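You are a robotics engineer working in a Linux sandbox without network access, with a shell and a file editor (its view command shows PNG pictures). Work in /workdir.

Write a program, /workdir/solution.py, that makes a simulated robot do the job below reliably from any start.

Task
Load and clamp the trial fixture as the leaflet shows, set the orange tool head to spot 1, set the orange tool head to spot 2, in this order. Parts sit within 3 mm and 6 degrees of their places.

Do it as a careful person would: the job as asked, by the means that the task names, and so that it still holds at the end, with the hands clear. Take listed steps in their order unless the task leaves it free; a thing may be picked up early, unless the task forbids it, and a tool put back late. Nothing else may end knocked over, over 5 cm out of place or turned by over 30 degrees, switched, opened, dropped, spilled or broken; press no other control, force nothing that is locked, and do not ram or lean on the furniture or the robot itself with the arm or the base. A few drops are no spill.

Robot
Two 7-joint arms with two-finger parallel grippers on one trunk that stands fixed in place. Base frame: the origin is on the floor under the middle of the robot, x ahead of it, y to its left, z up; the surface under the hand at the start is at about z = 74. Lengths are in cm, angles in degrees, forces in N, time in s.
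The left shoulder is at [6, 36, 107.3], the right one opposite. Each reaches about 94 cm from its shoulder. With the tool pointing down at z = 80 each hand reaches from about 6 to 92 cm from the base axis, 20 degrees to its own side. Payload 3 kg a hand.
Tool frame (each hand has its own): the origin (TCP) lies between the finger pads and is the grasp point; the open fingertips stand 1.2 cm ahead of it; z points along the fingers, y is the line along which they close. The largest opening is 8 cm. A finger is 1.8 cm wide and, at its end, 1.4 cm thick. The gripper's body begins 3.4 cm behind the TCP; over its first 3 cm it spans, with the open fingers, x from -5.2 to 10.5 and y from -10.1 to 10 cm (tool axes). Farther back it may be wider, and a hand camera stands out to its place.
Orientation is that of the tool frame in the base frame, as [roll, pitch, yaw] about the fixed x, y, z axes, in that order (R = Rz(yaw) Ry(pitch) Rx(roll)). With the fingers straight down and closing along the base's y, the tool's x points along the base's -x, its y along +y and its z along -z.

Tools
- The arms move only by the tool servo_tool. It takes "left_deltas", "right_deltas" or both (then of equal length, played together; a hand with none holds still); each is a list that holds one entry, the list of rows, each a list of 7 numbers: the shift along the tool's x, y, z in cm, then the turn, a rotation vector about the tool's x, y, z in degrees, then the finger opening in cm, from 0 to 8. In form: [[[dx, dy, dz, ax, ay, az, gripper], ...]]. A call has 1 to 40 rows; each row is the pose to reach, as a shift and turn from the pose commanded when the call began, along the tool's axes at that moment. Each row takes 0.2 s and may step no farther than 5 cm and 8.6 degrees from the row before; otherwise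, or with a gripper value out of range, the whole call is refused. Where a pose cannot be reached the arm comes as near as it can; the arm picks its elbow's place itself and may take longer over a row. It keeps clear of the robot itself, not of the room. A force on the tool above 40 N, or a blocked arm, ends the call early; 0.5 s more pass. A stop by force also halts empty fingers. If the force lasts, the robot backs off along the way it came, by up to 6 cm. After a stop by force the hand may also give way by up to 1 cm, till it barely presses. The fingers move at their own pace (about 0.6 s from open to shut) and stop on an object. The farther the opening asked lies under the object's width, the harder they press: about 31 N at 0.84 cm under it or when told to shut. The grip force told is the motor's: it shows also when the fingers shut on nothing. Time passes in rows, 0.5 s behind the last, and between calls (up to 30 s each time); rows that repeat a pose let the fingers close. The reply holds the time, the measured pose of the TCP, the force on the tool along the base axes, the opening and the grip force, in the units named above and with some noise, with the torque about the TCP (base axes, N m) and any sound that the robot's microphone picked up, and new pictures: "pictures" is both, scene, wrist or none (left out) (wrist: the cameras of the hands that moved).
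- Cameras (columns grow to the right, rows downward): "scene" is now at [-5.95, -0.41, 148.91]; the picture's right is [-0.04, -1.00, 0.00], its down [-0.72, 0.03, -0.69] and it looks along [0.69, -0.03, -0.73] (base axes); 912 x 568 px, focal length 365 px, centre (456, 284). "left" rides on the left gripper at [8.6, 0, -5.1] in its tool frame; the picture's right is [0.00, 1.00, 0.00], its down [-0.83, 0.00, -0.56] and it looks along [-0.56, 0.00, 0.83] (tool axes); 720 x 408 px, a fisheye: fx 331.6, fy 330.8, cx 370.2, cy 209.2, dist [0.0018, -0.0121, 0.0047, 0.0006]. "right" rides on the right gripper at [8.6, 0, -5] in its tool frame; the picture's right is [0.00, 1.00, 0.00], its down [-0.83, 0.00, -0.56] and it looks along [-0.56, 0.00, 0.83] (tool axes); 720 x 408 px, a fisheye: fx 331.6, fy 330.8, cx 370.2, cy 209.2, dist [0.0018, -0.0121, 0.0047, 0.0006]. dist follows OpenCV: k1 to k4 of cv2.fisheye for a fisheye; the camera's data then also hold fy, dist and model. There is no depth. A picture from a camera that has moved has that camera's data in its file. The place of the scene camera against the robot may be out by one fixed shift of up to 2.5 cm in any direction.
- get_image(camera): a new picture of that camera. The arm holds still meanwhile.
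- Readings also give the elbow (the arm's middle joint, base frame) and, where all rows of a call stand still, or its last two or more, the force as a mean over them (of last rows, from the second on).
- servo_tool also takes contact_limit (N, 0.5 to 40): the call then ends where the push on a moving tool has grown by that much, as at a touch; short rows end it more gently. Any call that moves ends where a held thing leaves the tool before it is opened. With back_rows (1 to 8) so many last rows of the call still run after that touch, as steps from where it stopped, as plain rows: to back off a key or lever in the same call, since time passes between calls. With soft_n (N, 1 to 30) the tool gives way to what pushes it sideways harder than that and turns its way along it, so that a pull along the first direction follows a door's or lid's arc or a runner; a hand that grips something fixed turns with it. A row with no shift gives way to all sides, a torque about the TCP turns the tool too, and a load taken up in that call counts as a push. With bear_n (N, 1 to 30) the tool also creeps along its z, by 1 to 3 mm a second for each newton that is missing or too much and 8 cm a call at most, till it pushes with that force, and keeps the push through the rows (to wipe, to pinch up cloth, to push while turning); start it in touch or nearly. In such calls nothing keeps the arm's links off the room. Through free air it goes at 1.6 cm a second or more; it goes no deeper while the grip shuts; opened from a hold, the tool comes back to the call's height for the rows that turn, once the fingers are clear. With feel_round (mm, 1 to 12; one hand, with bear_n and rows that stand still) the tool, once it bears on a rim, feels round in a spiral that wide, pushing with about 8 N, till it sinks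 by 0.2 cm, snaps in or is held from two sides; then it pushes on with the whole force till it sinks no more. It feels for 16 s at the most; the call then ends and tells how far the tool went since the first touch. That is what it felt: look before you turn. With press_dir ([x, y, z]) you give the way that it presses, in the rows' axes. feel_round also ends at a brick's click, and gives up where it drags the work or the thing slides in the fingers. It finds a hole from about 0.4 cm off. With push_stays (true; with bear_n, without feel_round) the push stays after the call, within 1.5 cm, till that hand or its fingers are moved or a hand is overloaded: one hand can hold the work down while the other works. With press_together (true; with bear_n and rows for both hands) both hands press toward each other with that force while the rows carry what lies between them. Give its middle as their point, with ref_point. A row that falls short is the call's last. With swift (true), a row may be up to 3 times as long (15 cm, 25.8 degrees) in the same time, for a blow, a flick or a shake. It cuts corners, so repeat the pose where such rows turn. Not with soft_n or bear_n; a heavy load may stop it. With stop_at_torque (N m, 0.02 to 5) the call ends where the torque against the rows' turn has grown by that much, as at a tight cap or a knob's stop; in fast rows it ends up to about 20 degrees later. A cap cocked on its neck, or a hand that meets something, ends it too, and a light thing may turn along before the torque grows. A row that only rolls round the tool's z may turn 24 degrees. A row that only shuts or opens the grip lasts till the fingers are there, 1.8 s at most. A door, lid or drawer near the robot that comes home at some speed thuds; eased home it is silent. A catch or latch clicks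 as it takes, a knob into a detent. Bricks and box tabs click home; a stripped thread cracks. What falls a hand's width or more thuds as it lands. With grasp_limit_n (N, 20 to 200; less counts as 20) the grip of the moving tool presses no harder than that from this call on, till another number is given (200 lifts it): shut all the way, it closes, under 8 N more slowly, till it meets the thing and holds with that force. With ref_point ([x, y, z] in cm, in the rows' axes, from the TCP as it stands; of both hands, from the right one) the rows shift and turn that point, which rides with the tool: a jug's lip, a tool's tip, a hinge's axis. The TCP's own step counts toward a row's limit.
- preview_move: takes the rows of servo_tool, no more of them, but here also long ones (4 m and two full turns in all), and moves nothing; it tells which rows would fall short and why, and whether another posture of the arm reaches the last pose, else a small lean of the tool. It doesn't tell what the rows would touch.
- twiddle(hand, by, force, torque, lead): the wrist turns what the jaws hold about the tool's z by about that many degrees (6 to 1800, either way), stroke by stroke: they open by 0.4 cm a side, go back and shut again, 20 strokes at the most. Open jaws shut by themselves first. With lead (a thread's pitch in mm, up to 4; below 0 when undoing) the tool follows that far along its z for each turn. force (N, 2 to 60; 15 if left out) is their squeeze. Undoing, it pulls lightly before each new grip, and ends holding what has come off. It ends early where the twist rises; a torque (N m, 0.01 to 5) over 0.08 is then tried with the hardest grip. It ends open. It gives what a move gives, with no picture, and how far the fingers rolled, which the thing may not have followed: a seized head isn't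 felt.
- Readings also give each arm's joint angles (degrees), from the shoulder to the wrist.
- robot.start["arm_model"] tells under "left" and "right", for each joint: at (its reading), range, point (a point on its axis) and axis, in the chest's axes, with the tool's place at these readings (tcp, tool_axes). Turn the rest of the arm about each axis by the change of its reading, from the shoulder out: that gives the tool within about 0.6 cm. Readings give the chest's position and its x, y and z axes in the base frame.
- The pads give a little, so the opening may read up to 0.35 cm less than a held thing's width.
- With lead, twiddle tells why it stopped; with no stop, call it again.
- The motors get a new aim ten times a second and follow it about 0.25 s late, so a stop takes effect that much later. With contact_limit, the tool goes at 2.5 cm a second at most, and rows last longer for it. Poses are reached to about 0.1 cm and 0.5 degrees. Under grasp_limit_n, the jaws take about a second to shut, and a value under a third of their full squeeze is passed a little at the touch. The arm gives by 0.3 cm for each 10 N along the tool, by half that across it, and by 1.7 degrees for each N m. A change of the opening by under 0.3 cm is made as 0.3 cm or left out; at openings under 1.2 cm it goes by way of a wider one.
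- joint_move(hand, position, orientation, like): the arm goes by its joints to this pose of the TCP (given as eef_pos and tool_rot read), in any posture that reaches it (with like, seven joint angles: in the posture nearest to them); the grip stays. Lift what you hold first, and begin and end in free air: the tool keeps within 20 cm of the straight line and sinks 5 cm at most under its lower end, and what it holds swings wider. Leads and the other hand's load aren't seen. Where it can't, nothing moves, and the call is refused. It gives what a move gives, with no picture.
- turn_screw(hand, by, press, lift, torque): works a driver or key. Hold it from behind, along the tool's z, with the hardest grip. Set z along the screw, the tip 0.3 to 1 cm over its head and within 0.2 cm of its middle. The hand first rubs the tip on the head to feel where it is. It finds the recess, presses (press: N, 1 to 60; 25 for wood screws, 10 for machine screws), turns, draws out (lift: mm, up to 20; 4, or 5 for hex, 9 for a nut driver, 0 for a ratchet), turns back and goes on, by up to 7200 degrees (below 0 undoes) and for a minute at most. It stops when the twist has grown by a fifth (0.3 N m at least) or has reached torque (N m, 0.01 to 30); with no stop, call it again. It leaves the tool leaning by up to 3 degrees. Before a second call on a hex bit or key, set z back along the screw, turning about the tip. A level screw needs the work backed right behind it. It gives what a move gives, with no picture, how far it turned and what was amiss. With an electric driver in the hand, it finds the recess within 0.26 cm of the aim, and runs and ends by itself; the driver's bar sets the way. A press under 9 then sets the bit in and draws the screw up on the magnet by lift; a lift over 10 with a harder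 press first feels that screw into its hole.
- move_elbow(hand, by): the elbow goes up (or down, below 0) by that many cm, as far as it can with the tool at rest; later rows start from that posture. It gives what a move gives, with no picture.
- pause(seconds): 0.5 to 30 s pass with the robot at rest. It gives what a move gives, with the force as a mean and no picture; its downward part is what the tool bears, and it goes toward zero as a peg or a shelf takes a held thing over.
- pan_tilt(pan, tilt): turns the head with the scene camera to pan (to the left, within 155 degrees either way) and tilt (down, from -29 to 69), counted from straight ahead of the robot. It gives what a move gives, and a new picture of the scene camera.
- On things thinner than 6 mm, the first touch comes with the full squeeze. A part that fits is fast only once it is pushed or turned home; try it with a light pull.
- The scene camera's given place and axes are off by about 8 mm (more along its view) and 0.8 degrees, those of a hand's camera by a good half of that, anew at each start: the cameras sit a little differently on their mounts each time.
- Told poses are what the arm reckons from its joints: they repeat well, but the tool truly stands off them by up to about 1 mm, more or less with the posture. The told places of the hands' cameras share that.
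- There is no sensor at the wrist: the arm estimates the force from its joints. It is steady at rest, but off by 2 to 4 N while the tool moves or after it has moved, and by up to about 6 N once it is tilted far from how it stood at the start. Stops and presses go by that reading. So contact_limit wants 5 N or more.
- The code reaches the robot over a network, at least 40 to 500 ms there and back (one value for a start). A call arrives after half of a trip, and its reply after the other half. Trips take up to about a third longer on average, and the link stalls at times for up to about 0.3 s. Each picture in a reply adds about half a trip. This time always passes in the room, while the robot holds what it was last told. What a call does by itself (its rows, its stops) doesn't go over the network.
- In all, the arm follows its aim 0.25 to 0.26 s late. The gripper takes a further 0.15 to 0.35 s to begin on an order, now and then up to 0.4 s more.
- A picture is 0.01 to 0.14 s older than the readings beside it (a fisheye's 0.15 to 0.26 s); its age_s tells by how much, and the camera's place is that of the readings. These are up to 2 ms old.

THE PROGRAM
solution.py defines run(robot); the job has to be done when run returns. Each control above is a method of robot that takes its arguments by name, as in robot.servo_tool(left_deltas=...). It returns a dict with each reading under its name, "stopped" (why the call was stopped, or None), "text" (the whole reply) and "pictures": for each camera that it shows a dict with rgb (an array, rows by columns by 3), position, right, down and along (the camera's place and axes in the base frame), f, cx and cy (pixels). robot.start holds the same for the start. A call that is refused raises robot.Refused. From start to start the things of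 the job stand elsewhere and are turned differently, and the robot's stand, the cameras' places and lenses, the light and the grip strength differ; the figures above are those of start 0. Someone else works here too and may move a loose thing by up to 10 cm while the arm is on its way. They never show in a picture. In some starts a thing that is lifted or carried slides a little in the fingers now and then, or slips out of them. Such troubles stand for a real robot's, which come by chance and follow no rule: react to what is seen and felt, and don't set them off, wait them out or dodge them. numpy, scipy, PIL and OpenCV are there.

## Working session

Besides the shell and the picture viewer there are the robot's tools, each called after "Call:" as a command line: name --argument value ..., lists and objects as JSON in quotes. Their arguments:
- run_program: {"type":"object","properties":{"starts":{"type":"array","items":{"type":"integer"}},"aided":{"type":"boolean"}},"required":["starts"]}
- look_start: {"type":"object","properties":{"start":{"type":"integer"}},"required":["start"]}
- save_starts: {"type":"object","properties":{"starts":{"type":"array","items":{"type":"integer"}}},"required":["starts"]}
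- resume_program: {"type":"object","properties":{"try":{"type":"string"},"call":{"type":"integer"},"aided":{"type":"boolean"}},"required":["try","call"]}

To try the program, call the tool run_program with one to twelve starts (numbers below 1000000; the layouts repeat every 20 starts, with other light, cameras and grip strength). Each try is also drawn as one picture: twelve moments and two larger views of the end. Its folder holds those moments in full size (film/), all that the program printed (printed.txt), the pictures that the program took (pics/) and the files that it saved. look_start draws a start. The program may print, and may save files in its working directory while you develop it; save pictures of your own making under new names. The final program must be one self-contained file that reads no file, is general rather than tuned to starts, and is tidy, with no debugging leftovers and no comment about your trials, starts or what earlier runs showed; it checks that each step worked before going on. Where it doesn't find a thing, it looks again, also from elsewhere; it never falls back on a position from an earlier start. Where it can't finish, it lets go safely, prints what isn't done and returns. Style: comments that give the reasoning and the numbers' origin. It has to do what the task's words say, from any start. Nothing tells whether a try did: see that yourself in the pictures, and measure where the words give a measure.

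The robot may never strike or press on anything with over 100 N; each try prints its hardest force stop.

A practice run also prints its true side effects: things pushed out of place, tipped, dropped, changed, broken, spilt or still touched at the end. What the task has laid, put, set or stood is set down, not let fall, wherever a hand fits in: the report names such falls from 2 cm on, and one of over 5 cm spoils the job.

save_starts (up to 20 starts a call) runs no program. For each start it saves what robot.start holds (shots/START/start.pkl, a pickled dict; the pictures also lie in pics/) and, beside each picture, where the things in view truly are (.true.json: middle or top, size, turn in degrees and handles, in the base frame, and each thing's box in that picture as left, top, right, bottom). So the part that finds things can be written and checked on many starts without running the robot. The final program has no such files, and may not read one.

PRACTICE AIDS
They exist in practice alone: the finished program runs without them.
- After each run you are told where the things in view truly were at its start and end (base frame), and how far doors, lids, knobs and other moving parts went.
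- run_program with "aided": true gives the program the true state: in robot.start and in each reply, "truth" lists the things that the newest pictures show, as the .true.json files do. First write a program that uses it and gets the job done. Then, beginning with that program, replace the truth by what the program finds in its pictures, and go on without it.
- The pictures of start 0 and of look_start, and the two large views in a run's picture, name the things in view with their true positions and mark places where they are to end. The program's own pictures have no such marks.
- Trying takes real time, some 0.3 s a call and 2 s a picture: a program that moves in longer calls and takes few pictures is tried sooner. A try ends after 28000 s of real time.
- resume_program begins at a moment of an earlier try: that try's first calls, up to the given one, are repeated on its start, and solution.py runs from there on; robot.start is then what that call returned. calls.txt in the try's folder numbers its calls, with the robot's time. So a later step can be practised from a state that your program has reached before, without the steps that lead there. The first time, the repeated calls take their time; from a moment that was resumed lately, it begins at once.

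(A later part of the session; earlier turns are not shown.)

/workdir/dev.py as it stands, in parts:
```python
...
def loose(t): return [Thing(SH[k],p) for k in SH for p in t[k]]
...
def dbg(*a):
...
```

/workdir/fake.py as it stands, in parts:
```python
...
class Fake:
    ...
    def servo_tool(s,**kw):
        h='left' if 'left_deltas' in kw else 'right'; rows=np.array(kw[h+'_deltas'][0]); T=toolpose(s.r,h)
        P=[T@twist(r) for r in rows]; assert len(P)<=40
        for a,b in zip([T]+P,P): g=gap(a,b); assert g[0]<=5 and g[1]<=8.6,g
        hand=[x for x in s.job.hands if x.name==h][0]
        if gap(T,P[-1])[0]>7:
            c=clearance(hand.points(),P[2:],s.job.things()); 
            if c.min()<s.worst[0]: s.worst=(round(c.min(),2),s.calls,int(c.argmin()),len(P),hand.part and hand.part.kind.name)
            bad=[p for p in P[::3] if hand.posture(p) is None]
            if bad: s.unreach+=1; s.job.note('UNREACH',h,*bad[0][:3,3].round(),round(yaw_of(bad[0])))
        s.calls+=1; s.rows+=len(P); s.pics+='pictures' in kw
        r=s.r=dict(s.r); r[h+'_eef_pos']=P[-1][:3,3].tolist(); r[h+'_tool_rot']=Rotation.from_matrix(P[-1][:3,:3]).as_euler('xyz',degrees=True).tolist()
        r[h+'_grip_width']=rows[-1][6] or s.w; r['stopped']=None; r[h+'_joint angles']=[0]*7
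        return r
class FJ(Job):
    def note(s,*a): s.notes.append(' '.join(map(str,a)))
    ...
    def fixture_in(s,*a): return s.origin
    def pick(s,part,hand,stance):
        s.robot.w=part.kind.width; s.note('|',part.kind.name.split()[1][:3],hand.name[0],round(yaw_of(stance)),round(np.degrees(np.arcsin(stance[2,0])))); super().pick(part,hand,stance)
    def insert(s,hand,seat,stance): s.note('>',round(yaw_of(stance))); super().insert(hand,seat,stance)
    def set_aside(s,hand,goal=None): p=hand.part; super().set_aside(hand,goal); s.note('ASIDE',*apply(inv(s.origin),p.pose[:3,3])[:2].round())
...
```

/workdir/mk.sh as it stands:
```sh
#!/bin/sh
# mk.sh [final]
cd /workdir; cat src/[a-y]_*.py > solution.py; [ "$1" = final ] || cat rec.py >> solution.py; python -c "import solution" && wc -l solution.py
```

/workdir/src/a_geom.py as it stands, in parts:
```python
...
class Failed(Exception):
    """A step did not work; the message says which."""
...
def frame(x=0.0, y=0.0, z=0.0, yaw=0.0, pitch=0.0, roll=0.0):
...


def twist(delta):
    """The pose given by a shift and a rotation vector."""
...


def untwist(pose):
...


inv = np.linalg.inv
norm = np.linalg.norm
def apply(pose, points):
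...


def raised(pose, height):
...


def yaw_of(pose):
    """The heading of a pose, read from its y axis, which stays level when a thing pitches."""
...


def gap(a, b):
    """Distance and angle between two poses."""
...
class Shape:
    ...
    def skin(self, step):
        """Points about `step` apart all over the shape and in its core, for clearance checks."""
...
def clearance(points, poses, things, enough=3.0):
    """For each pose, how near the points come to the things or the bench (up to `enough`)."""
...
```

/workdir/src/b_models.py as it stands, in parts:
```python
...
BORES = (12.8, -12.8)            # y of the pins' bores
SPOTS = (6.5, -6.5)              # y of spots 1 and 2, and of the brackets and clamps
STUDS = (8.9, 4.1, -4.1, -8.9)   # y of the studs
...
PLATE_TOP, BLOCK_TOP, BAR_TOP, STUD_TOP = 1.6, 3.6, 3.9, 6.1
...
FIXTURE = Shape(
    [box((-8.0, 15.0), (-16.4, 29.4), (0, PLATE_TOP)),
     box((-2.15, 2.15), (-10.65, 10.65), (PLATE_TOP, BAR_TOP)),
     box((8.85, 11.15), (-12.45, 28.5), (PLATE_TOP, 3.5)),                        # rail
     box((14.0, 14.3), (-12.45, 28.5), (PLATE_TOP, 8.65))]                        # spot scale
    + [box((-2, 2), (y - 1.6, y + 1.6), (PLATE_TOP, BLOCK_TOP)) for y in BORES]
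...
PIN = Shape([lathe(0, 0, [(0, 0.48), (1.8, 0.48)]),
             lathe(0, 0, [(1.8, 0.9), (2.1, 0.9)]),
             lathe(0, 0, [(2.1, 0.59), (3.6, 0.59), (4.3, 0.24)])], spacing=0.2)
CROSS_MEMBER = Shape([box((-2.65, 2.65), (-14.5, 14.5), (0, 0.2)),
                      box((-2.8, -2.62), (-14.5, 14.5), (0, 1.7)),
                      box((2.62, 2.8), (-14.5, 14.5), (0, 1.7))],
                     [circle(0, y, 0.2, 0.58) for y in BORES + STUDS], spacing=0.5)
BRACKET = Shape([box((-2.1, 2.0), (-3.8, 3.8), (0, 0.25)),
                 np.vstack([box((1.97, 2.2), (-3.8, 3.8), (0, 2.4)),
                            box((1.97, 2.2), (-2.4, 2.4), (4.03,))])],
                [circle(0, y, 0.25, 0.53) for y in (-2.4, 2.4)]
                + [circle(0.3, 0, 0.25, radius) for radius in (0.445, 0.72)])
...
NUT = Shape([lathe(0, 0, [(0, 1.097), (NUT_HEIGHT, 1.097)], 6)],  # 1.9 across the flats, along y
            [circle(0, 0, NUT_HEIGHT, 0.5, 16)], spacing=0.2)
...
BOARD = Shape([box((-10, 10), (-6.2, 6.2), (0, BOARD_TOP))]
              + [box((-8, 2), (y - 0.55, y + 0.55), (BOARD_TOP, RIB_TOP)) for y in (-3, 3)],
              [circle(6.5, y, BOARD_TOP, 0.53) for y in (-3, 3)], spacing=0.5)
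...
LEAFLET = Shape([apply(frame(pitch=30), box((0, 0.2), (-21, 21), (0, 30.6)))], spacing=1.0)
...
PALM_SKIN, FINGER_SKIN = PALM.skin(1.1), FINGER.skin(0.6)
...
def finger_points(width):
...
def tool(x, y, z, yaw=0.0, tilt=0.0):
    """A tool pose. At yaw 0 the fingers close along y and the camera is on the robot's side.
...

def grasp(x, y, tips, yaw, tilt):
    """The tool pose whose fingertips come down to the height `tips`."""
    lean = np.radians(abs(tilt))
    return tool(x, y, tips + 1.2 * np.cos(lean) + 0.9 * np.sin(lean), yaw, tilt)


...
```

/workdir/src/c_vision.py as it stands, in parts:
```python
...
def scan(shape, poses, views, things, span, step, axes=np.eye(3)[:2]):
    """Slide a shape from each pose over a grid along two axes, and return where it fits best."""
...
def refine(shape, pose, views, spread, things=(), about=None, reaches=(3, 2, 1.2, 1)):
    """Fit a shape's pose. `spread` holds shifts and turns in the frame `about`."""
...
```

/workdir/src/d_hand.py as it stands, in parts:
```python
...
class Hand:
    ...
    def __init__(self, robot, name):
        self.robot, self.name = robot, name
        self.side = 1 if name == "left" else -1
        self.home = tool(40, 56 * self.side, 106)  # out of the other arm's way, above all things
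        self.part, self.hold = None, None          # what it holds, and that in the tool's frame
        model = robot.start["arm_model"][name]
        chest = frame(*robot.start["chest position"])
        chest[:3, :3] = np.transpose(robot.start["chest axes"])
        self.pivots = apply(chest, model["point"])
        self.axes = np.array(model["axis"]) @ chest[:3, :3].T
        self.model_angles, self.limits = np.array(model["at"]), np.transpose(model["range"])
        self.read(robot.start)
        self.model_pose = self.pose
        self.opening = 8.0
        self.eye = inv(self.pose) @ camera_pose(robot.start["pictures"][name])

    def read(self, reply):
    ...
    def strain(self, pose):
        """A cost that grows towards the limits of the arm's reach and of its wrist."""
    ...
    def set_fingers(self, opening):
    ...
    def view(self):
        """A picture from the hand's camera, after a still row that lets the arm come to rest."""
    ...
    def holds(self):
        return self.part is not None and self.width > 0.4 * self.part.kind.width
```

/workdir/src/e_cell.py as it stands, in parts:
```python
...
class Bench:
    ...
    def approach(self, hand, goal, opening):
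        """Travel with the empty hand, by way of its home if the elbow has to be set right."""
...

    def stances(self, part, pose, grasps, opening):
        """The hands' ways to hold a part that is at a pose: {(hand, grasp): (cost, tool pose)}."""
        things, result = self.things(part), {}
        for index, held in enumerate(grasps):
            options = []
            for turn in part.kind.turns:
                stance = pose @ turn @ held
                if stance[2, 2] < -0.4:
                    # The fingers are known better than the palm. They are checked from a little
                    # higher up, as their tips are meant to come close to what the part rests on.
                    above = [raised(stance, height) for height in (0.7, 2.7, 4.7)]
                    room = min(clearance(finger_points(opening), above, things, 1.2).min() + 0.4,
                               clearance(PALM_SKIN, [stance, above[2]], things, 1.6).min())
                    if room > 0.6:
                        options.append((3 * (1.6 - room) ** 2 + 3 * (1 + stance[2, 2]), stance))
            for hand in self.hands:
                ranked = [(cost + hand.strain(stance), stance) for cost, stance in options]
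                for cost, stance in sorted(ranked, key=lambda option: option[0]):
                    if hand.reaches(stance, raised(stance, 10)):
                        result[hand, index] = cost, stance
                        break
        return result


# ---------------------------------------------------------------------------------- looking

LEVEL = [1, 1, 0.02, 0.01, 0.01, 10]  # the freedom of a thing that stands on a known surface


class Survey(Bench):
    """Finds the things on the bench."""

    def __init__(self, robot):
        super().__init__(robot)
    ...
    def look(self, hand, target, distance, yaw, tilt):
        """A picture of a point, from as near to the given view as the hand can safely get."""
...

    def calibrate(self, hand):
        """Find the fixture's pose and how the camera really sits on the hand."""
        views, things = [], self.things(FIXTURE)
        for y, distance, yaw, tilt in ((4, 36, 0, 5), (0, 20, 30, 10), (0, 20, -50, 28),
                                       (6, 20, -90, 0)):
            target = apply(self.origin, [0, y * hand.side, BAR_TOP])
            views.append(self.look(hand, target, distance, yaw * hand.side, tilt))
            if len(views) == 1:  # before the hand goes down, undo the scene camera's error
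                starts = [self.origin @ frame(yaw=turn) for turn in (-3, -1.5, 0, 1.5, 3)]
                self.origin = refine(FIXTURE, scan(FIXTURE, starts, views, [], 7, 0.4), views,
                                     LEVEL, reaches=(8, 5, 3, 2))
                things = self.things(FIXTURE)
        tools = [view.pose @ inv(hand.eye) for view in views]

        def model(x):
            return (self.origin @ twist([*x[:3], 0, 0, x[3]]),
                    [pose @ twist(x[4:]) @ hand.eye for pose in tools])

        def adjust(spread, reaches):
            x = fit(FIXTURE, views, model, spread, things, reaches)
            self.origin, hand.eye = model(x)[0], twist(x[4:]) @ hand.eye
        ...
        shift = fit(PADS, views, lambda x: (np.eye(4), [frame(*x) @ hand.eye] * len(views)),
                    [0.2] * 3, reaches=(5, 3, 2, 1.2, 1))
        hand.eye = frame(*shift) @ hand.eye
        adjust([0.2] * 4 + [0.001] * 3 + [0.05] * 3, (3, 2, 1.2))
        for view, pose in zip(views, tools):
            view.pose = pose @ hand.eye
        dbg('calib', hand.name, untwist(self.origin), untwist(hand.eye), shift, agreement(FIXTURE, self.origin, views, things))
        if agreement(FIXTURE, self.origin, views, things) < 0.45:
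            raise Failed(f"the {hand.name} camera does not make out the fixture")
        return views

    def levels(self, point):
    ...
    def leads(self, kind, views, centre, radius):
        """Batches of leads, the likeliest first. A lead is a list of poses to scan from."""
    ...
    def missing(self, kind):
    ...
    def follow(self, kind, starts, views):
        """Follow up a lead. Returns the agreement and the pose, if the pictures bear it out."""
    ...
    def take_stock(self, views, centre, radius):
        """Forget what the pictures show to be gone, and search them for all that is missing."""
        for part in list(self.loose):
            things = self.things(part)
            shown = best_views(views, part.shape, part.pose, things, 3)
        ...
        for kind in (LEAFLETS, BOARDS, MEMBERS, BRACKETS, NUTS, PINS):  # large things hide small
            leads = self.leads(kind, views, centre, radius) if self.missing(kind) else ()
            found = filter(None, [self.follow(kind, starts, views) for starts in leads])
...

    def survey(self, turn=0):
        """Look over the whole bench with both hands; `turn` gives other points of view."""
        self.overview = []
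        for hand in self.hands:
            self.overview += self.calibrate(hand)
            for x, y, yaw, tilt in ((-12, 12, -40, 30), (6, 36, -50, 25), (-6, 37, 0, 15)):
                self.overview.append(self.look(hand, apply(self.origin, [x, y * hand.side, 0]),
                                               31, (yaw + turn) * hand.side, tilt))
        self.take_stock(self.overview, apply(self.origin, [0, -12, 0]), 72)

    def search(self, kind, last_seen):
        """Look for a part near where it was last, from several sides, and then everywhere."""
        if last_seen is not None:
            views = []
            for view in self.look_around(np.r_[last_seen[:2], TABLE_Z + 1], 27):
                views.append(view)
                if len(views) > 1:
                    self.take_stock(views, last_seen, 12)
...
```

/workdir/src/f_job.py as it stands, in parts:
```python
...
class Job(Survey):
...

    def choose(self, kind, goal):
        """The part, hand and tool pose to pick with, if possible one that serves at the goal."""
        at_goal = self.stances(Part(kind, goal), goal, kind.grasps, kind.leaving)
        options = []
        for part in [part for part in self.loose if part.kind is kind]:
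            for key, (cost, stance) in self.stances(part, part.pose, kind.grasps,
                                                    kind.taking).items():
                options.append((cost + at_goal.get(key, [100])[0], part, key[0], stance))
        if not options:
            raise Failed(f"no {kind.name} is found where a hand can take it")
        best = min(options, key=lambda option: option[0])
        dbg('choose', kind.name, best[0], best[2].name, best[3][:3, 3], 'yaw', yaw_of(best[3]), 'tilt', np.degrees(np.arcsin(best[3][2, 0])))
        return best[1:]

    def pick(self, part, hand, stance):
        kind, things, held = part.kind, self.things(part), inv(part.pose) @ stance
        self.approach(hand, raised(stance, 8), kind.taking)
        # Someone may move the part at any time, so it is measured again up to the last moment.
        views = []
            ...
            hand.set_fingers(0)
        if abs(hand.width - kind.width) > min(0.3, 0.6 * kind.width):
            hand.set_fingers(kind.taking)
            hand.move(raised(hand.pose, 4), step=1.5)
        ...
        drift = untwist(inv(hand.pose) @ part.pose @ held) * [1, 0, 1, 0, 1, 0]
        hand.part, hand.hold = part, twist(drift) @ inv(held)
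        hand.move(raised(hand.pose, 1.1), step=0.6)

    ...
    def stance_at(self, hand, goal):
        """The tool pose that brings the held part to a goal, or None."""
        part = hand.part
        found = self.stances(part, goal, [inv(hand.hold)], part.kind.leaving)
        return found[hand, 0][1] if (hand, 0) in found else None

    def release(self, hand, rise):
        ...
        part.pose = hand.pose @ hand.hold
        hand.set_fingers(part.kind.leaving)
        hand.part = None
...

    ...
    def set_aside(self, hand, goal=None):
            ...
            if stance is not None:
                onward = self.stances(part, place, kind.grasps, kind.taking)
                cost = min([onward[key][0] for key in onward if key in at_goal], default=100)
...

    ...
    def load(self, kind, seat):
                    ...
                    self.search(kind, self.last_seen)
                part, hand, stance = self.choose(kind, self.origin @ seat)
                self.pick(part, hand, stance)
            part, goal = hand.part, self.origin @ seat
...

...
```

```bash
cd /workdir && python - <<'E'
p='src/e_cell.py'; s=open(p).read()
old=s[s.index("    def calibrate(self"):s.index("        tools = [view.pose @ inv(hand.eye) for view in views]")]
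s=s.replace(old,'''    def calibrate(self, hand, views):
        """Find the fixture's pose and how the camera really sits on the hand."""
        things = self.things(FIXTURE)
''')
s=s.replace('''camera does not make out the fixture")
        return views
''','''camera does not make out the fixture")
''')
old=s[s.index("    def survey(self"):s.index("    def search(self")]
s=s.replace(old,'''    def survey(self, turn=0):
        """Look over the whole bench with both hands; `turn` gives other points of view."""
        self.overview = []
        for hand in self.hands:
            views = []
            for x, y, distance, yaw, tilt in SURVEY:
                views.append(self.look(hand, apply(self.origin, [x, y * hand.side, 0]), distance,
                                       (yaw + turn) * hand.side, tilt))
                if len(views) == 1:  # before the hand goes down, undo the scene camera's error
                    starts = [self.origin @ frame(yaw=yaw) for yaw in (-3, -1.5, 0, 1.5, 3)]
                    self.origin = refine(FIXTURE, scan(FIXTURE, starts, views, [], 7, 0.4), views,
                                         LEVEL, reaches=(8, 5, 3, 2))
            self.calibrate(hand, views)
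            self.overview += views
        self.take_stock(self.overview, apply(self.origin, [0, -12, 0]), 72)

''')
s=s.replace('''a known surface
''','''a known surface

# Each hand's pictures of the fixture and of its half of the bench (mirrored for the right hand):
# x and y of the point looked at, the camera's distance, and the tool's yaw and tilt.
SURVEY = [(0, 4, 40, 0, 5), (2, 0, 24, 30, 10), (0, 0, 24, -50, 28), (0, 4, 24, -90, 0),
          (-12, 12, 31, -40, 30), (8, 38, 31, -50, 25), (-7, 40, 31, 0, 15)]
''')
old=s[s.index("            leads = self.leads(kind"):s.index("    def survey(self")]
s=s.replace(old,'''            for leads in self.leads(kind, views, centre, radius) if self.missing(kind) else ():
                found = filter(None, [self.follow(kind, starts, views) for starts in leads])
                for _, pose in sorted(found, key=lambda find: -find[0]):
                    part = Part(kind, pose)
                    if self.missing(kind) and all(
                            norm(part.middle - other.middle) > min(kind.size[:2]) * 0.9
                            for other in self.loose + self.loaded if other.kind is kind):
                        self.loose.append(part)
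                if not self.missing(kind):
                    break
        dbg('stock', *[(t.kind.name[-6:], *untwist(t.pose)[[0, 1, 2, 5]].round(1).tolist()) for t in self.loose])

''')
old=s[s.index("    def stances(self"):s.index("# ---------------------------------------------------------------------------------- looking")]
s=s.replace(old,'''    def stances(self, part, pose, grasps, skews=(0,)):
        """The hands' ways to hold a part that is at a pose: {(hand, grasp): (cost, tool pose)}.

        Fingers that close askew turn the part square to them, which needs room for the part.
        """
        things, result = self.things(part), {}
        for grasp in grasps:
            options, tips = [], finger_points(grasp.opening)
            for turn, skew in itertools.product(part.kind.turns, skews):
                stance = pose @ turn @ grasp.pose
                stance[:3, :3] = (frame(yaw=skew) @ stance)[:3, :3]
                if stance[2, 2] > -0.4:
                    continue
                # The fingers are known better than the palm. They are checked from a little
                # higher up, as their tips are meant to come close to what the part rests on.
                above = [raised(stance, height) for height in (0.7, 2.7, 4.7)]
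                room = min(clearance(tips, above, things, 1.2).min() + 0.4,
                           clearance(PALM_SKIN, [stance, above[2]], things, 1.6).min())
                if skew and clearance(part.kind.skin, [above[0] @ inv(grasp.pose)], things)[0] < 0.4:
                    continue
                if room > 0.6:
                    options.append((3 * (1.6 - room) ** 2 + abs(skew) / 15 + grasp.cost, stance))
            for hand in self.hands:
                ranked = [(cost + hand.strain(stance), stance) for cost, stance in options]
                for cost, stance in sorted(ranked, key=lambda option: option[0]):
                    if hand.reaches(stance, raised(stance, 10)):
                        result[hand, grasp] = cost, stance
                        break
        return result


''')
open(p,'w').write(s)

p='src/b_models.py'; s=open(p).read()
old=s[s.index("def grasp(x, y, tips"):]
s=s.replace(old,'''class Grasp:
    """A way to hold a part: the tool's pose in the part's frame, and the part's width there."""

    def __init__(self, pose, width, cost=0.0):
        self.pose, self.width, self.cost = pose, width, cost
        self.opening = width + 1.4  # to take it and to let go of it


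def pinch(x, y, tips, yaw, tilt, width, cost=0.0):
    """The grasp whose fingertips come down to the height `tips`. Upright ones are preferred."""
    lean = np.radians(abs(tilt))
    return Grasp(tool(x, y, tips + 1.2 * np.cos(lean) + 0.9 * np.sin(lean), yaw, tilt), width,
                 cost + lean * (1 if tilt > 0 else 3))


class Kind:
    """A kind of thing that lies loose on the bench.

    symmetry: how many turns about the vertical are alike (24 stands for round)
    proof: the agreement from which a match counts, midway between real ones and look-alikes
    seats: where such parts belong, in the fixture's frame
    """

    def __init__(self, name, shape, symmetry, proof, seats=(), grasps=()):
        self.name, self.shape, self.proof = name, shape, proof
        self.turns = [frame(yaw=360 * k / symmetry) for k in range(symmetry)]
        self.round = symmetry == 24
        self.seats, self.grasps = seats, grasps
        self.size = shape.high - shape.low
        self.small = max(self.size) < 5
        self.skin = shape.skin(0.6) if seats else None


class Part(Thing):
    def __init__(self, kind, pose):
        super().__init__(kind.shape, pose)
        self.kind = kind


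# A pin is held just above its collar, the cross member across its middle (or, where there is no
# room for that, by one wall), a bracket by its upright and a nut by two flats. Tilted and
# off-centre grasps keep the wide palm off the clamps.
PINS = Kind("locating pin", PIN, 24, 0.3, [frame(0, y, BLOCK_TOP - 1.8) for y in BORES],
            [pinch(x, 0, 2.4, 0, tilt, 1.15)
             for x, tilt in ((0, 0), (0, 15), (0.3, 20), (0.3, 35))])
MEMBERS = Kind("cross member", CROSS_MEMBER, 2, 0.45, [frame(z=4.0)],
               [pinch(0, y, 0.25, 90, tilt, 5.6, abs(y) / 2)
                for y in (-3, -1.5, 0, 1.5, 3) for tilt in (-15, 0, 18)]
               + [pinch(x, 0, 0.35, 90, 0, 0.18, 3) for x in (-2.71, 2.71)])
BRACKETS = Kind("seat bracket", BRACKET, 1, 0.48, [frame(0, y, 4.2) for y in SPOTS],
                [pinch(2.08, y, tips, yaw, tilt, 0.23, abs(y) / 8 + tips - 2.1)
                 for y in (-2, -1, 0, 1, 2) for tips in (2.1, 2.7) for yaw in (-90, 90)
                 for tilt in (-18, 0, 18, 35, 50)])
NUTS = Kind("weld nut", NUT, 6, 0.45, [frame(0, y, 4.45) for y in STUDS],
            [pinch(0, 0, 0.1, 0, 0, 1.9)])
BOARDS = Kind("parts board", BOARD, 1, 0.42)
LEAFLETS = Kind("leaflet", LEAFLET, 1, 0.3)
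''')
open(p,'w').write(s)

p='src/d_hand.py'; s=open(p).read()
s=s.replace('''        self.part, self.hold = None, None          # what it holds, and that in the tool's frame
''','''        self.part, self.grasp = None, None         # what it holds, and how it took it
        self.hold = None                           # the part's pose in the tool's frame
''')
s=s.replace("0.4 * self.part.kind.width","0.4 * self.grasp.width")
open(p,'w').write(s)

p='src/f_job.py'; s=open(p).read()
old=s[s.index("    def choose(self"):s.index("        # Someone may move the part")]
s=s.replace(old,'''    def choose(self, kind, goal):
        """The part, hand, grasp and tool pose to pick with, if possible to serve at the goal."""
        at_goal = self.stances(Part(kind, goal), goal, kind.grasps)
        skews = (0, -15, 15, -30, 30) if kind is BRACKETS else (0,)
        options = []
        for part in [part for part in self.loose if part.kind is kind]:
            for key, (cost, stance) in self.stances(part, part.pose, kind.grasps, skews).items():
                options.append((cost + at_goal.get(key, [100])[0], part, *key, stance))
        if not options:
            raise Failed(f"no {kind.name} is found where a hand can take it")
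        best = min(options, key=lambda option: option[0])
        dbg('choose', kind.name, best[0], best[2].name, best[3].pose[:3, 3], best[4][:3, 3], 'yaw', yaw_of(best[4]), 'tilt', np.degrees(np.arcsin(best[4][2, 0])))
        return best[1:]

    def pick(self, part, hand, grasp, stance):
        kind, things, held = part.kind, self.things(part), inv(part.pose) @ stance
        self.approach(hand, raised(stance, 8), grasp.opening)
''')
s=s.replace('''        if abs(hand.width - kind.width) > min(0.3, 0.6 * kind.width):
            hand.set_fingers(kind.taking)''','''        if abs(hand.width - grasp.width) > min(0.3, 0.6 * grasp.width):
            hand.set_fingers(grasp.opening)''')
s=s.replace("hand.part, hand.hold = part, twist(drift) @ inv(held)","hand.part, hand.grasp, hand.hold = part, grasp, twist(drift) @ inv(grasp.pose)")
s=s.replace('''        part = hand.part
        found = self.stances(part, goal, [inv(hand.hold)], part.kind.leaving)
        return found[hand, 0][1] if (hand, 0) in found else None''','''        grasp = Grasp(inv(hand.hold), hand.grasp.width)
        return self.stances(hand.part, goal, [grasp]).get((hand, grasp), (None, None))[1]''')
s=s.replace("hand.set_fingers(part.kind.leaving)","hand.set_fingers(hand.grasp.opening)")
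s=s.replace(", kind.grasps, kind.leaving)",", kind.grasps)").replace(", kind.grasps, kind.taking)",", kind.grasps)")
s=s.replace('''                part, hand, stance = self.choose(kind, self.origin @ seat)
                self.pick(part, hand, stance)''','''                part, hand, grasp, stance = self.choose(kind, self.origin @ seat)
                self.pick(part, hand, grasp, stance)''')
open(p,'w').write(s)
p='fake.py'; s=open(p).read()
old=s[s.index("    def pick(s"):s.index("    def insert(s")]
s=s.replace(old,'''    def pick(s,part,hand,g,stance):
        sk=min(gap(part.pose@t@g.pose,stance)[1] for t in part.kind.turns)
        s.robot.w=g.width; s.note('|',part.kind.name.split()[1][:3],hand.name[0],round(yaw_of(stance)),*([] if part.kind is NUTS else [f't{np.degrees(np.arcsin(stance[2,0])):.0f}']),*([f'({g.pose[0,3]:g},{g.pose[1,3]:g},s{sk:.0f})'] if not part.kind.small else [])); super().pick(part,hand,g,stance)
''').replace("round(c.min(),2)","round(float(c.min()),2)")
open(p,'w').write(s)
E
export OMP_NUM_THREADS=1 OPENBLAS_NUM_THREADS=1; (python fake.py 0 1 2 3 4 5 6 7 8 9 > o1 2>&1 & python fake.py 10 11 12 13 14 15 16 17 18 19 > o2 2>&1; wait); cat o1 o2 | sed 's/| nut [lr] -\?[0-9]* > 0 \?//g'
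```

```text
0 9s c131 r908 p36 (0.83, 37, 23, 27, 'cross member') | pin l -75 t0 > -120 | pin r 60 t0 > 90 | mem r 3 t0 (0,0,s0) > 90 | bra l 104 t35 (2.08,-2,s0) > -90 | bra l -53 t35 (2.08,2,s0) > 90 
1 11s c130 r927 p36 (0.82, 38, 24, 28, 'cross member') | pin l -75 t0 > -120 | pin r 30 t0 > 90 | mem l 3 t0 (0,0,s0) > -90 | bra l -60 t35 (2.08,-2,s0) > -90 | bra l -27 t18 (2.08,-2,s15) > -90 
2 9s c134 r983 p36 (0.82, 39, 24, 28, 'cross member') | pin l -75 t0 > -120 | pin r 60 t0 > 90 | mem l 179 t0 (-2.71,0,s0) > -90 | bra l 131 t35 (2.08,2,s0) > 90 | bra l -87 t35 (2.08,2,s30) > 90 
3 9s c131 r930 p36 (0.83, 36, 24, 28, 'cross member') | pin r 30 t0 > 90 | pin r 30 t0 > 90 | mem r 0 t0 (0,0,s0) > 90 | bra l -112 t35 (2.08,-2,s0) > -90 | bra r -173 t35 (2.08,-2,s0) > -90 
4 8s c147 r1030 p39 (0.82, 40, 25, 29, 'cross member') | pin l 180 t20 > 60 | pin r 60 t0 > 90 | mem l 7 t0 (0,0,s0) > -90 | bra l -102 t35 (2.08,-2,s0) > -90 | bra l -104 t-18 (2.08,2,s0) > -90 | nut r -13 ASIDE -14.0 -17.0 
5 12s c130 r955 p36 (0.82, 38, 23, 27, 'cross member') | pin l -75 t0 > -120 | pin r 30 t0 > 90 | mem l -10 t-15 (0,0,s0) > -90 | bra l 33 t35 (2.08,-2,s0) > -90 | bra l 49 t35 (2.08,2,s0) > 90 
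6 8s c158 r1085 p42 (0.82, 36, 24, 28, 'cross member') | pin l -60 t0 > -120 | pin l -90 t0 > -90 | mem l 0 t0 (0,3,s0) > -90 | bra l -11 t18 (2.08,-2,s0) > -90 | bra l -1 t-18 (2.08,2,s15) > -90 | nut r 12 ASIDE -14.0 -17.0 | nut r 29 ASIDE -14.0 -17.0 
7 8s c131 r913 p36 (0.82, 38, 24, 28, 'cross member') | pin l -75 t0 > -120 | pin r 60 t0 > 90 | mem l 2 t0 (0,-1.5,s0) > -90 | bra l 107 t35 (2.08,2,s0) > 90 | bra l 13 t18 (2.08,2,s0) > 90 
8 7s c132 r911 p36 (0.83, 39, 23, 27, 'cross member') | pin l -165 t20 > 60 | pin r 30 t0 > 90 | mem r 7 t0 (2.71,0,s0) > 90 | bra l -26 t35 (2.08,-1,s0) > -90 | bra l -74 t18 (2.08,-2,s0) > -90 
9 9s c130 r914 p36 (0.82, 38, 20, 24, 'cross member') | pin l -90 t0 > -120 | pin r 30 t0 > 90 | mem l -84 t0 (0,0,s0) > -90 | bra l 43 t35 (2.08,2,s0) > 90 | bra l 61 t35 (2.08,-2,s15) > -90 
10 8s c132 r941 p36 (0.83, 37, 22, 26, 'cross member') | pin l -75 t0 > -120 | pin r 30 t0 > 90 | mem r 14 t18 (0,0,s0) > 90 | bra l -147 t35 (2.08,2,s0) > 90 | bra l -119 t18 (2.08,-2,s30) > -90 
11 8s c130 r918 p36 (0.83, 15, 12, 16, None) | pin r 15 t0 > 90 | pin r 90 t20 > -45 | mem r -6 t18 (0,0,s0) > 90 | bra l -175 t35 (2.08,-2,s0) > -90 | bra r 90 t18 (2.08,2,s30) > 90 
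12 9s c147 r1061 p39 (0.83, 37, 24, 28, 'cross member') | pin l -75 t0 > -120 | pin r 15 t0 > 90 | mem r -3 t0 (0,0,s0) > 90 | bra l -106 t35 (2.08,-2,s0) > -90 | bra r -180 t35 (2.08,-2,s30) > -90 UNREACH right 56.0 7.0 92.0 33 | nut r 15 ASIDE -14.0 -17.0 
13 10s c130 r896 p36 (0.83, 37, 22, 26, 'cross member') | pin l -75 t0 > -120 | pin r 45 t0 > 90 | mem r 12 t0 (0,-1.5,s0) > 90 | bra l 46 t35 (2.08,-2,s0) > -90 | bra l -114 t18 (2.08,-2,s15) > -90 
14 8s c147 r1046 p39 (0.83, 37, 23, 27, 'cross member') | pin r 15 t15 > -165 | pin r 120 t15 > 90 | mem r 6 t0 (0,0,s0) > 90 | bra l 116 t35 (2.08,-2,s0) > -90 | bra r 162 t18 (2.08,2,s0) > 90 | nut r 0 ASIDE -14.0 -17.0 
15 12s c132 r965 p36 (0.83, 38, 24, 28, 'cross member') | pin r 30 t0 > 90 | pin l -90 t0 > -90 | mem r -1 t0 (0,-1.5,s0) > 90 | bra l 75 t35 (2.08,2,s0) > 90 | bra l -37 t18 (2.08,-2,s0) > -90 
16 10s c131 r925 p36 (0.83, 38, 25, 29, 'cross member') | pin r 15 t15 > -165 | pin r 30 t0 > 90 | mem r -6 t0 (0,0,s0) > 90 | bra l 59 t35 (2.08,-2,s15) > -90 | bra r 88 t35 (2.08,2,s0) > 90 
17 8s c131 r936 p36 (0.83, 37, 23, 27, 'cross member') | pin l -90 t0 > -120 | pin r 45 t0 > 90 | mem r 5 t0 (2.71,0,s0) > 90 | bra l 95 t35 (2.08,2,s0) > 90 | bra l -157 t18 (2.08,-2,s0) > -90 
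18 10s c132 r921 p36 (0.83, 37, 24, 28, 'cross member') | pin l -90 t0 > -120 | pin r 45 t0 > 90 | mem r -3 t0 (0,0,s0) > 90 | bra l 15 t35 (2.08,-2,s0) > -90 | bra l 95 t35 (2.08,-2,s0) > -90 
19 7s c133 r953 p36 (0.83, 37, 27, 31, 'cross member') | pin l -75 t0 > -120 | pin r 60 t0 > 90 | mem r 11 t0 (0,0,s0) > 90 | bra l 146 t35 (2.08,-2,s15) > -90 | bra r 83 t18 (2.08,2,s30) > 90 
```

```bash
cd /workdir && ./mk.sh
```

```text
1402 solution.py
```

Call:
run_program --starts '[20,22,31,37]'

```text
start 20: the program ran to its end; ended at 543 s after 217 calls; force stops 0; side effects: none; picture: runs/008_start20/film.png
truly, at the start (base frame, cm): locating pin middle [55.5, -11.3, 76.1], turned 45.0 degrees; seat bracket middle [70.3, 47.2, 76.0], turned 104.0 degrees; locating pin middle [44.0, -9.2, 76.1], turned -70.0 degrees; seat bracket middle [47.1, 29.3, 76.0], turned 127.0 degrees; short cross member middle [59.1, -18.7, 74.8], turned 3.0 degrees; black weld nut middle [56.2, -31.3, 77.1], turned -75.0 degrees; black weld nut middle [57.8, -37.0, 77.1], turned -58.0 degrees; black weld nut middle [61.9, -29.7, 77.1], turned -41.0 degrees; black weld nut middle [63.5, -35.4, 77.1], turned -24.0 degrees; orange tool head middle [69.5, 32.5, 84.5], slid to 0.0 (shut 0.0, open 34.5); left toggle clamp middle [53.5, 13.5, 81.8], turned to 85.0 degrees (shut 0.0, open 85.0); right toggle clamp middle [53.5, 0.5, 81.8], turned to 85.0 degrees (shut 0.0, open 85.0); grey parts board middle [62.7, -32.6, 75.3], turned -75.0 degrees
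truly, at the end (base frame, cm): locating pin middle [62.0, -5.8, 77.9], turned 77.0 degrees; seat bracket middle [62.1, 13.4, 80.2], turned -90.0 degrees; locating pin middle [62.0, 19.8, 77.9], turned -114.0 degrees; seat bracket middle [62.1, 0.4, 80.2], turned -90.0 degrees; short cross member middle [62.0, 7.0, 78.8], turned 90.0 degrees; black weld nut middle [62.1, 15.9, 79.0], turned -90.0 degrees; black weld nut middle [62.0, -1.9, 79.0], turned -90.0 degrees; black weld nut middle [62.0, 2.9, 79.0], turned -90.0 degrees; black weld nut middle [62.0, 11.1, 79.0], turned -30.0 degrees; orange tool head middle [69.5, 0.5, 84.5], slid to 32.0 (shut 0.0, open 34.5); grey parts board middle [62.7, -32.6, 75.3], turned -75.0 degrees
truly, parts that move: orange tool head slides from 0 (shut) to 345 (open) mm: 0 at the start, 0 to 320.1 on the way, 320 at the end; left toggle clamp turns from 0 (shut) to 85 (open) degrees: 85 at the start, -0 to 85 on the way, 0 at the end; right toggle clamp turns from 0 (shut) to 85 (open) degrees: 85 at the start, -0 to 85 on the way, -0 at the end
The job is done.

start 22: the program ran to its end; ended at 601 s after 242 calls; force stops 0; side effects: none; picture: runs/008_start22/film.png
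truly, at the start (base frame, cm): locating pin middle [41.5, 6.0, 76.1], turned 79.0 degrees; seat bracket middle [39.2, 49.7, 76.0], turned -49.0 degrees; locating pin middle [36.0, -9.3, 76.1], turned -123.0 degrees; seat bracket middle [37.7, 13.9, 76.0], turned 123.0 degrees; short cross member middle [50.9, -0.4, 74.8], turned -1.0 degrees; black weld nut middle [39.0, -12.7, 77.1], turned -83.0 degrees; black weld nut middle [39.7, -18.6, 77.1], turned -66.0 degrees; black weld nut middle [45.0, -12.0, 77.1], turned -49.0 degrees; black weld nut middle [45.6, -17.9, 77.1], turned -32.0 degrees; orange tool head middle [59.5, 47.5, 84.5], slid to 0.0 (shut 0.0, open 34.5); left toggle clamp middle [43.5, 28.5, 81.8], turned to 85.0 degrees (shut 0.0, open 85.0); right toggle clamp middle [43.5, 15.5, 81.8], turned to 85.0 degrees (shut 0.0, open 85.0); grey parts board middle [45.3, -15.0, 75.3], turned -83.0 degrees
truly, at the end (base frame, cm): locating pin middle [52.0, 9.2, 77.9], turned 108.0 degrees; seat bracket middle [52.1, 28.5, 80.2], turned -90.0 degrees; locating pin middle [52.0, 34.8, 77.9], turned -169.0 degrees; seat bracket middle [52.1, 15.4, 80.2], turned -90.0 degrees; short cross member middle [52.0, 22.0, 78.8], turned 90.0 degrees; black weld nut middle [52.0, 30.9, 79.0], turned -90.0 degrees; black weld nut middle [52.0, 17.9, 79.0], turned 30.0 degrees; black weld nut middle [52.0, 26.1, 79.0], turned 30.0 degrees; black weld nut middle [52.0, 13.1, 79.0], turned 29.0 degrees; orange tool head middle [59.5, 15.5, 84.5], slid to 32.03 (shut 0.0, open 34.5); left toggle clamp middle [47.1, 28.5, 83.3], turned to 0.0 degrees (shut 0.0, open 85.0)
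truly, parts that move: orange tool head slides from 0 (shut) to 345 (open) mm: 0 at the start, 0 to 320.3 on the way, 320.3 at the end; left toggle clamp turns from 0 (shut) to 85 (open) degrees: 85 at the start, -0 to 85 on the way, 0 at the end; right toggle clamp turns from 0 (shut) to 85 (open) degrees: 85 at the start, -0 to 85 on the way, 0 at the end
load seat bracket 2: the seat bracket did not come between the fingers as it should
load weld nut 4: the left arm stopped short: stopped in row 4 (left hand): the held thing left the tool; the commanded pose is now the measured one
The job is done.

start 31: the program ran to its end; ended at 498 s after 172 calls; force stops 0; side effects: none; picture: runs/008_start31/film.png
truly, at the start (base frame, cm): locating pin middle [48.5, -2.1, 76.1], turned -98.0 degrees; seat bracket middle [43.6, 11.0, 76.0], turned -120.0 degrees; locating pin middle [47.5, -48.3, 76.1], turned -93.0 degrees; seat bracket middle [42.0, 0.9, 76.0], turned -175.0 degrees; short cross member middle [57.1, -21.3, 74.8], turned 174.0 degrees; black weld nut middle [45.3, -31.6, 77.1], turned -86.0 degrees; black weld nut middle [45.7, -37.6, 77.1], turned -69.0 degrees; black weld nut middle [51.3, -31.2, 77.1], turned -52.0 degrees; black weld nut middle [51.7, -37.2, 77.1], turned -35.0 degrees; orange tool head middle [64.5, 27.5, 84.5], slid to 0.0 (shut 0.0, open 34.5); left toggle clamp middle [48.5, 8.5, 81.8], turned to 85.0 degrees (shut 0.0, open 85.0); right toggle clamp middle [48.5, -4.5, 81.8], turned to 85.0 degrees (shut 0.0, open 85.0); grey parts board middle [51.5, -34.2, 75.3], turned -86.0 degrees
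truly, at the end (base frame, cm): locating pin middle [57.0, -10.8, 77.9], turned 171.0 degrees; seat bracket middle [44.3, 10.7, 76.0], turned -123.0 degrees; locating pin middle [57.0, 14.8, 77.9], turned -17.0 degrees; seat bracket middle [57.1, 8.5, 80.2], turned -90.0 degrees; short cross member middle [57.0, 1.9, 78.8], turned -90.0 degrees; black weld nut middle [45.3, -31.6, 77.1], turned -86.0 degrees; black weld nut middle [45.7, -37.6, 77.1], turned -69.0 degrees; black weld nut middle [51.3, -31.2, 77.1], turned -52.0 degrees; black weld nut middle [51.7, -37.2, 77.1], turned -35.0 degrees; orange tool head middle [64.5, 27.5, 84.5], slid to 0.0 (shut 0.0, open 34.5); grey parts board middle [51.5, -34.2, 75.3], turned -86.0 degrees
truly, parts that move: orange tool head slides from 0 (shut) to 345 (open) mm: 0 at the start, 0 to 0 on the way, 0 at the end; left toggle clamp turns from 0 (shut) to 85 (open) degrees: 85 at the start, 85 to 85 on the way, 85 at the end; right toggle clamp turns from 0 (shut) to 85 (open) degrees: 85 at the start, 85 to 85 on the way, 85 at the end
load seat bracket 2: the seat bracket did not come between the fingers as it should
load seat bracket 2: the seat bracket did not come between the fingers as it should
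load seat bracket 2: the seat bracket did not come between the fingers as it should
load seat bracket 2: the seat bracket did not come between the fingers as it should
load seat bracket 2: the seat bracket did not come between the fingers as it should
load seat bracket 2: the seat bracket did not come between the fingers as it should
Not done: load seat bracket 2, load weld nut 1, load weld nut 2, load weld nut 3, load weld nut 4, shut clamp 1, shut clamp 2, set the tool head to spot 1, set the tool head to spot 2

start 37: the program ran to its end; ended at 566 s after 209 calls; force stops 0; side effects: none; picture: runs/008_start37/film.png
truly, at the start (base frame, cm): locating pin middle [44.0, -28.5, 76.1], turned -46.0 degrees; seat bracket middle [47.1, 34.2, 76.0], turned -157.0 degrees; locating pin middle [80.6, -18.5, 76.1], turned -145.0 degrees; seat bracket middle [60.1, 51.4, 76.0], turned -85.0 degrees; short cross member middle [68.1, -8.7, 74.8], turned -175.0 degrees; black weld nut middle [54.0, -22.5, 77.1], turned -90.0 degrees; black weld nut middle [54.0, -28.5, 77.1], turned -73.0 degrees; black weld nut middle [60.0, -22.5, 77.1], turned -56.0 degrees; black weld nut middle [60.0, -28.5, 77.1], turned -39.0 degrees; orange tool head middle [69.5, 37.5, 84.5], slid to 0.0 (shut 0.0, open 34.5); left toggle clamp middle [53.5, 18.5, 81.8], turned to 85.0 degrees (shut 0.0, open 85.0); grey parts board middle [60.0, -25.5, 75.3], turned -90.0 degrees; right toggle clamp middle [53.5, 5.5, 81.8], turned to 85.0 degrees (shut 0.0, open 85.0)
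truly, at the end (base frame, cm): locating pin middle [62.0, 24.8, 77.9], turned -79.0 degrees; seat bracket middle [62.1, 5.4, 80.2], turned -90.0 degrees; locating pin middle [62.0, -0.8, 77.9], turned -101.0 degrees; seat bracket middle [62.1, 18.6, 80.2], turned -90.0 degrees; short cross member middle [62.1, 11.9, 78.8], turned -90.0 degrees; black weld nut middle [62.0, 20.9, 79.0], turned -91.0 degrees; black weld nut middle [62.0, 7.9, 79.0], turned -89.0 degrees; black weld nut middle [62.0, 3.0, 79.0], turned -91.0 degrees; black weld nut middle [62.1, 16.1, 79.0], turned -30.0 degrees; orange tool head middle [69.5, 5.5, 84.5], slid to 32.03 (shut 0.0, open 34.5)
truly, parts that move: orange tool head slides from 0 (shut) to 345 (open) mm: 0 at the start, 0 to 320.3 on the way, 320.3 at the end; left toggle clamp turns from 0 (shut) to 85 (open) degrees: 85 at the start, -0 to 85 on the way, 0 at the end; right toggle clamp turns from 0 (shut) to 85 (open) degrees: 85 at the start, -0 to 85 on the way, -0 at the end
The job is done.
```

```bash
cd /workdir; grep -v '^   #' runs/008_start20/log.txt | grep -v 'match.* 1$' | cut -c1-200; grep -c feel_round runs/008_*/log.txt
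```

```text
  . calib left [62.04  6.98 74.06  0.   -0.   -0.08] [  8.34   0.81  -4.33 -26.54 -26.56  87.49] [-0.02 -0.04  0.07] 0.69
  . calib right [61.95  7.   73.98 -0.   -0.    0.05] [  8.71   0.02  -4.47 -27.02 -27.25  86.89] [-0.02 -0.04  0.05] 0.71
  . stock ('eaflet', 85.5, 7.6, 74.0, 0.1) (' board', 62.7, -32.5, 74.0, 15.4) ('member', 59.1, -18.7, 73.9, 92.8) ('racket', 70.4, 47.1, 74.0, -166.2) ('racket', 47.2, 29.3, 73.9, -143.4) ('ld nut', 
  . choose locating pin 0.75 left [0.  0.  3.6] [43.93 -9.26 77.58] yaw -75.0 tilt -0.0
  . match locating pin [43.99 -9.34 73.98 -0.   -0.   -0.  ] 0.5 1 1.2
  . match locating pin [43.99 -9.34 73.99 -0.   -0.    0.  ] 0.55 1 0.4
  . hold same [-0.02  0.01  0.01  0.   -0.18 -0.  ] 0.42 slid [ 0.02  0.01 -0.01  0.   -0.99  0.  ] 0.42
  . aim [62.04 19.81 79.41] 0.13 0.43
  . left 0.38 [-0.01 -0.08  0.28]
  . match locating pin [62.01 19.77 75.88 -0.07  0.07 -0.02] 0.56 1 0.12
  . seat [-0.02 -0.    0.05 -0.05  0.08  0.  ]
  . choose locating pin 0.13 right [0.  0.  3.6] [ 55.47 -11.3   77.6 ] yaw 60.0 tilt 0.0
  . match locating pin [ 55.47 -11.3   74.     0.    -0.     0.  ] 0.65 1 1.2
  . match locating pin [ 55.45 -11.28  73.99   0.    -0.    -0.  ] 0.58 1 0.4
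  . hold same [-0.02  0.    0.05 -0.08 -0.18 -0.  ] 0.62 slid [-0.09  0.    0.11 -0.07 -0.29 -0.  ] 0.63
  . aim [61.98 -5.85 79.42] 0.05 0.51
  . left -0.05 [ 0.02  0.21 -0.05]
  . match locating pin [61.98 -5.74 75.75  0.24  0.09  0.06] 0.6 1 0.12
  . seat [-0.01  0.11 -0.05  0.24  0.09 -0.  ]
  . choose cross member 0.79 right [0.   0.   1.45] [ 59.14 -18.7   75.38] yaw 2.82 tilt -0.0
  . match cross member [ 59.04 -18.77  73.94  -0.    -0.    92.9 ] 0.64 1 1.2
  . match cross member [ 59.06 -18.73  73.89  -0.    -0.    92.74] 0.57 1 0.4
  . hold same [-0.01 -0.02  0.04  0.1   0.12 -0.06] 0.58 slid [-0.05 -0.01  0.09 -0.09  0.42 -0.08] 0.6
  . aim [61.94  7.   79.48] 0.07 0.13
  . left -0.04 [ 0.01 -0.02 -0.14]
  . match cross member [62.01  6.94 77.79  0.15 -0.   -0.15] 0.67 1 0.12
  . seat [ 0.04 -0.01 -0.2   0.15  0.01 -0.17]
  . choose seat bracket 3.15 left [ 2.08 -2.    3.6 ] [67.93 48.58 77.59] yaw 103.82 tilt 35.0
  . match seat bracket [  70.44   47.17   73.99    0.      0.   -166.33] 0.82 1 1.2
  . match seat bracket [  70.45   47.18   73.98    0.      0.   -166.28] 0.81 1 0.4
  . hold same [-0.01  0.    0.01 -0.08 -0.09  0.09] 0.84 slid [-0.    0.    0.02 -0.07 -0.23  0.11] 0.85
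  . aim [64.15 11.49 81.77] 0.12 0.27
  . left 0.13 [ 0.01 -0.03  0.03]
  . match seat bracket [62.07 13.43 78.21 -0.1  -0.08 -0.02] 0.8 1 0.12
  . seat [ 0.05 -0.1  -0.05 -0.09 -0.06 -0.03]
  . choose seat bracket 3.7 left [2.08 2.   3.6 ] [46.77 26.44 77.54] yaw -53.39 tilt 35.0
  . match seat bracket [  47.21   29.29   73.93   -0.      0.   -143.59] 0.84 1 1.2
  . match seat bracket [  47.24   29.31   73.91   -0.     -0.   -143.38] 0.82 1 0.4
  . hold same [ 0.    0.   -0.01  0.1  -0.11  0.05] 0.84 slid [ 0.04  0.   -0.02  0.13 -0.48  0.08] 0.84
  . aim [64.16  2.43 81.89] 0.22 0.18
  . left 0.09 [-0.01 -0.03 -0.01]
  . match seat bracket [62.12  0.41 78.18  0.12 -0.21  0.26] 0.78 1 0.12
  . seat [ 0.04 -0.03 -0.11  0.12 -0.2   0.22]
  . choose weld nut 3.97 right [0.  0.  1.3] [ 56.13 -31.25  77.83] yaw 16.43 tilt -0.0
  . match weld nut [ 56.12 -31.25  76.53   0.    -0.    15.46] 0.74 1 1.2
  . match weld nut [ 56.12 -31.24  76.53   0.    -0.    15.74] 0.75 1 0.4
  . hold same [ 0.03 -0.    0.    0.01 -0.04 -0.01] 0.55 slid [ 0.07 -0.   -0.02  0.01  0.03 -0.  ] 0.55
  . aim [62.02 15.89 79.6 ] 0.05 0.22
  . left 0.17 [-0.01  0.02  0.07]
  . match weld nut [62.03 15.91 78.4   0.   -0.12  0.06] 0.5 1 0.12
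  . seat [ 0.05 -0.01  0.03  0.01 -0.11  0.  ]
  . choose weld nut 2.54 right [0.  0.  1.3] [ 63.52 -35.42  77.83] yaw 5.22 tilt -0.0
  . match weld nut [ 63.49 -35.43  76.53   0.    -0.    66.36] 0.73 1 1.2
  . match weld nut [ 63.51 -35.41  76.53   0.    -0.    66.31] 0.74 1 0.4
  . hold same [ 0.03 -0.   -0.01  0.08 -0.08 -0.1 ] 0.55 slid [ 0.06 -0.   -0.03  0.09 -0.12 -0.1 ] 0.55
  . aim [61.99 11.07 79.64] 0.14 0.28
  . left 0.14 [-0.02 -0.01  0.04]
  . match weld nut [62.01 11.07 78.4  -0.05 -0.04  0.84] 0.45 1 0.12
  . match weld nut [62.08 11.02 78.48 -0.04  0.    0.43] 0.73 1 0.12
  . seat [ 0.02 -0.02 -0.01 -0.03  0.02  0.45]
  . choose weld nut 2.4 right [0.  0.  1.3] [ 61.91 -29.65  77.84] yaw 48.12 tilt -0.0
  . match weld nut [ 61.9  -29.66  76.54   0.    -0.    50.17] 0.72 1 1.2
  . match weld nut [ 61.88 -29.63  76.55   0.    -0.    49.97] 0.71 1 0.4
  . hold same [ 0.03 -0.    0.02 -0.02 -0.03  0.04] 0.53 slid [ 0.04 -0.    0.01 -0.02 -0.02  0.04] 0.53
  . aim [62.01  2.9  79.65] 0.08 0.41
  . left 0.16 [-0.01 -0.03  0.06]
  . match weld nut [62.    2.85 78.41  0.02 -0.04 -0.03] 0.52 1 0.12
  . seat [ 0.05 -0.06 -0.    0.03 -0.03 -0.03]
  . choose weld nut 3.45 right [0.  0.  1.3] [ 57.73 -37.03  77.83] yaw 33.52 tilt -0.0
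  . match weld nut [ 57.71 -37.03  76.53   0.    -0.    32.07] 0.72 1 1.2
  . match weld nut [ 57.69 -37.03  76.54   0.    -0.    32.78] 0.75 1 0.4
  . hold same [ 0.01 -0.   -0.01  0.01 -0.01 -0.02] 0.56 slid [ 0.03 -0.   -0.02  0.01  0.08 -0.02] 0.55
  . aim [61.97 -1.93 79.64] 0.06 0.29
  . left 0.17 [-0.01 -0.02  0.07]
  . match weld nut [62.02 -1.93 78.41 -0.01 -0.11  0.58] 0.48 1 0.12
  . seat [ 0.04  0.01  0.01 -0.01 -0.11  0.5 ]
  . clamp 0 [0.52 0.41 0.34 0.26 0.17 0.13 0.08 0.09]
  . clamp 0 [0.54 0.44 0.31 0.23 0.11 0.08 0.07 0.08]
  . head 6.46 6.55 0.4
  . head -6.52 -6.38 0.36
The job is done.
runs/008_start20/log.txt:1
runs/008_start22/log.txt:1
runs/008_start31/log.txt:0
runs/008_start37/log.txt:0
```

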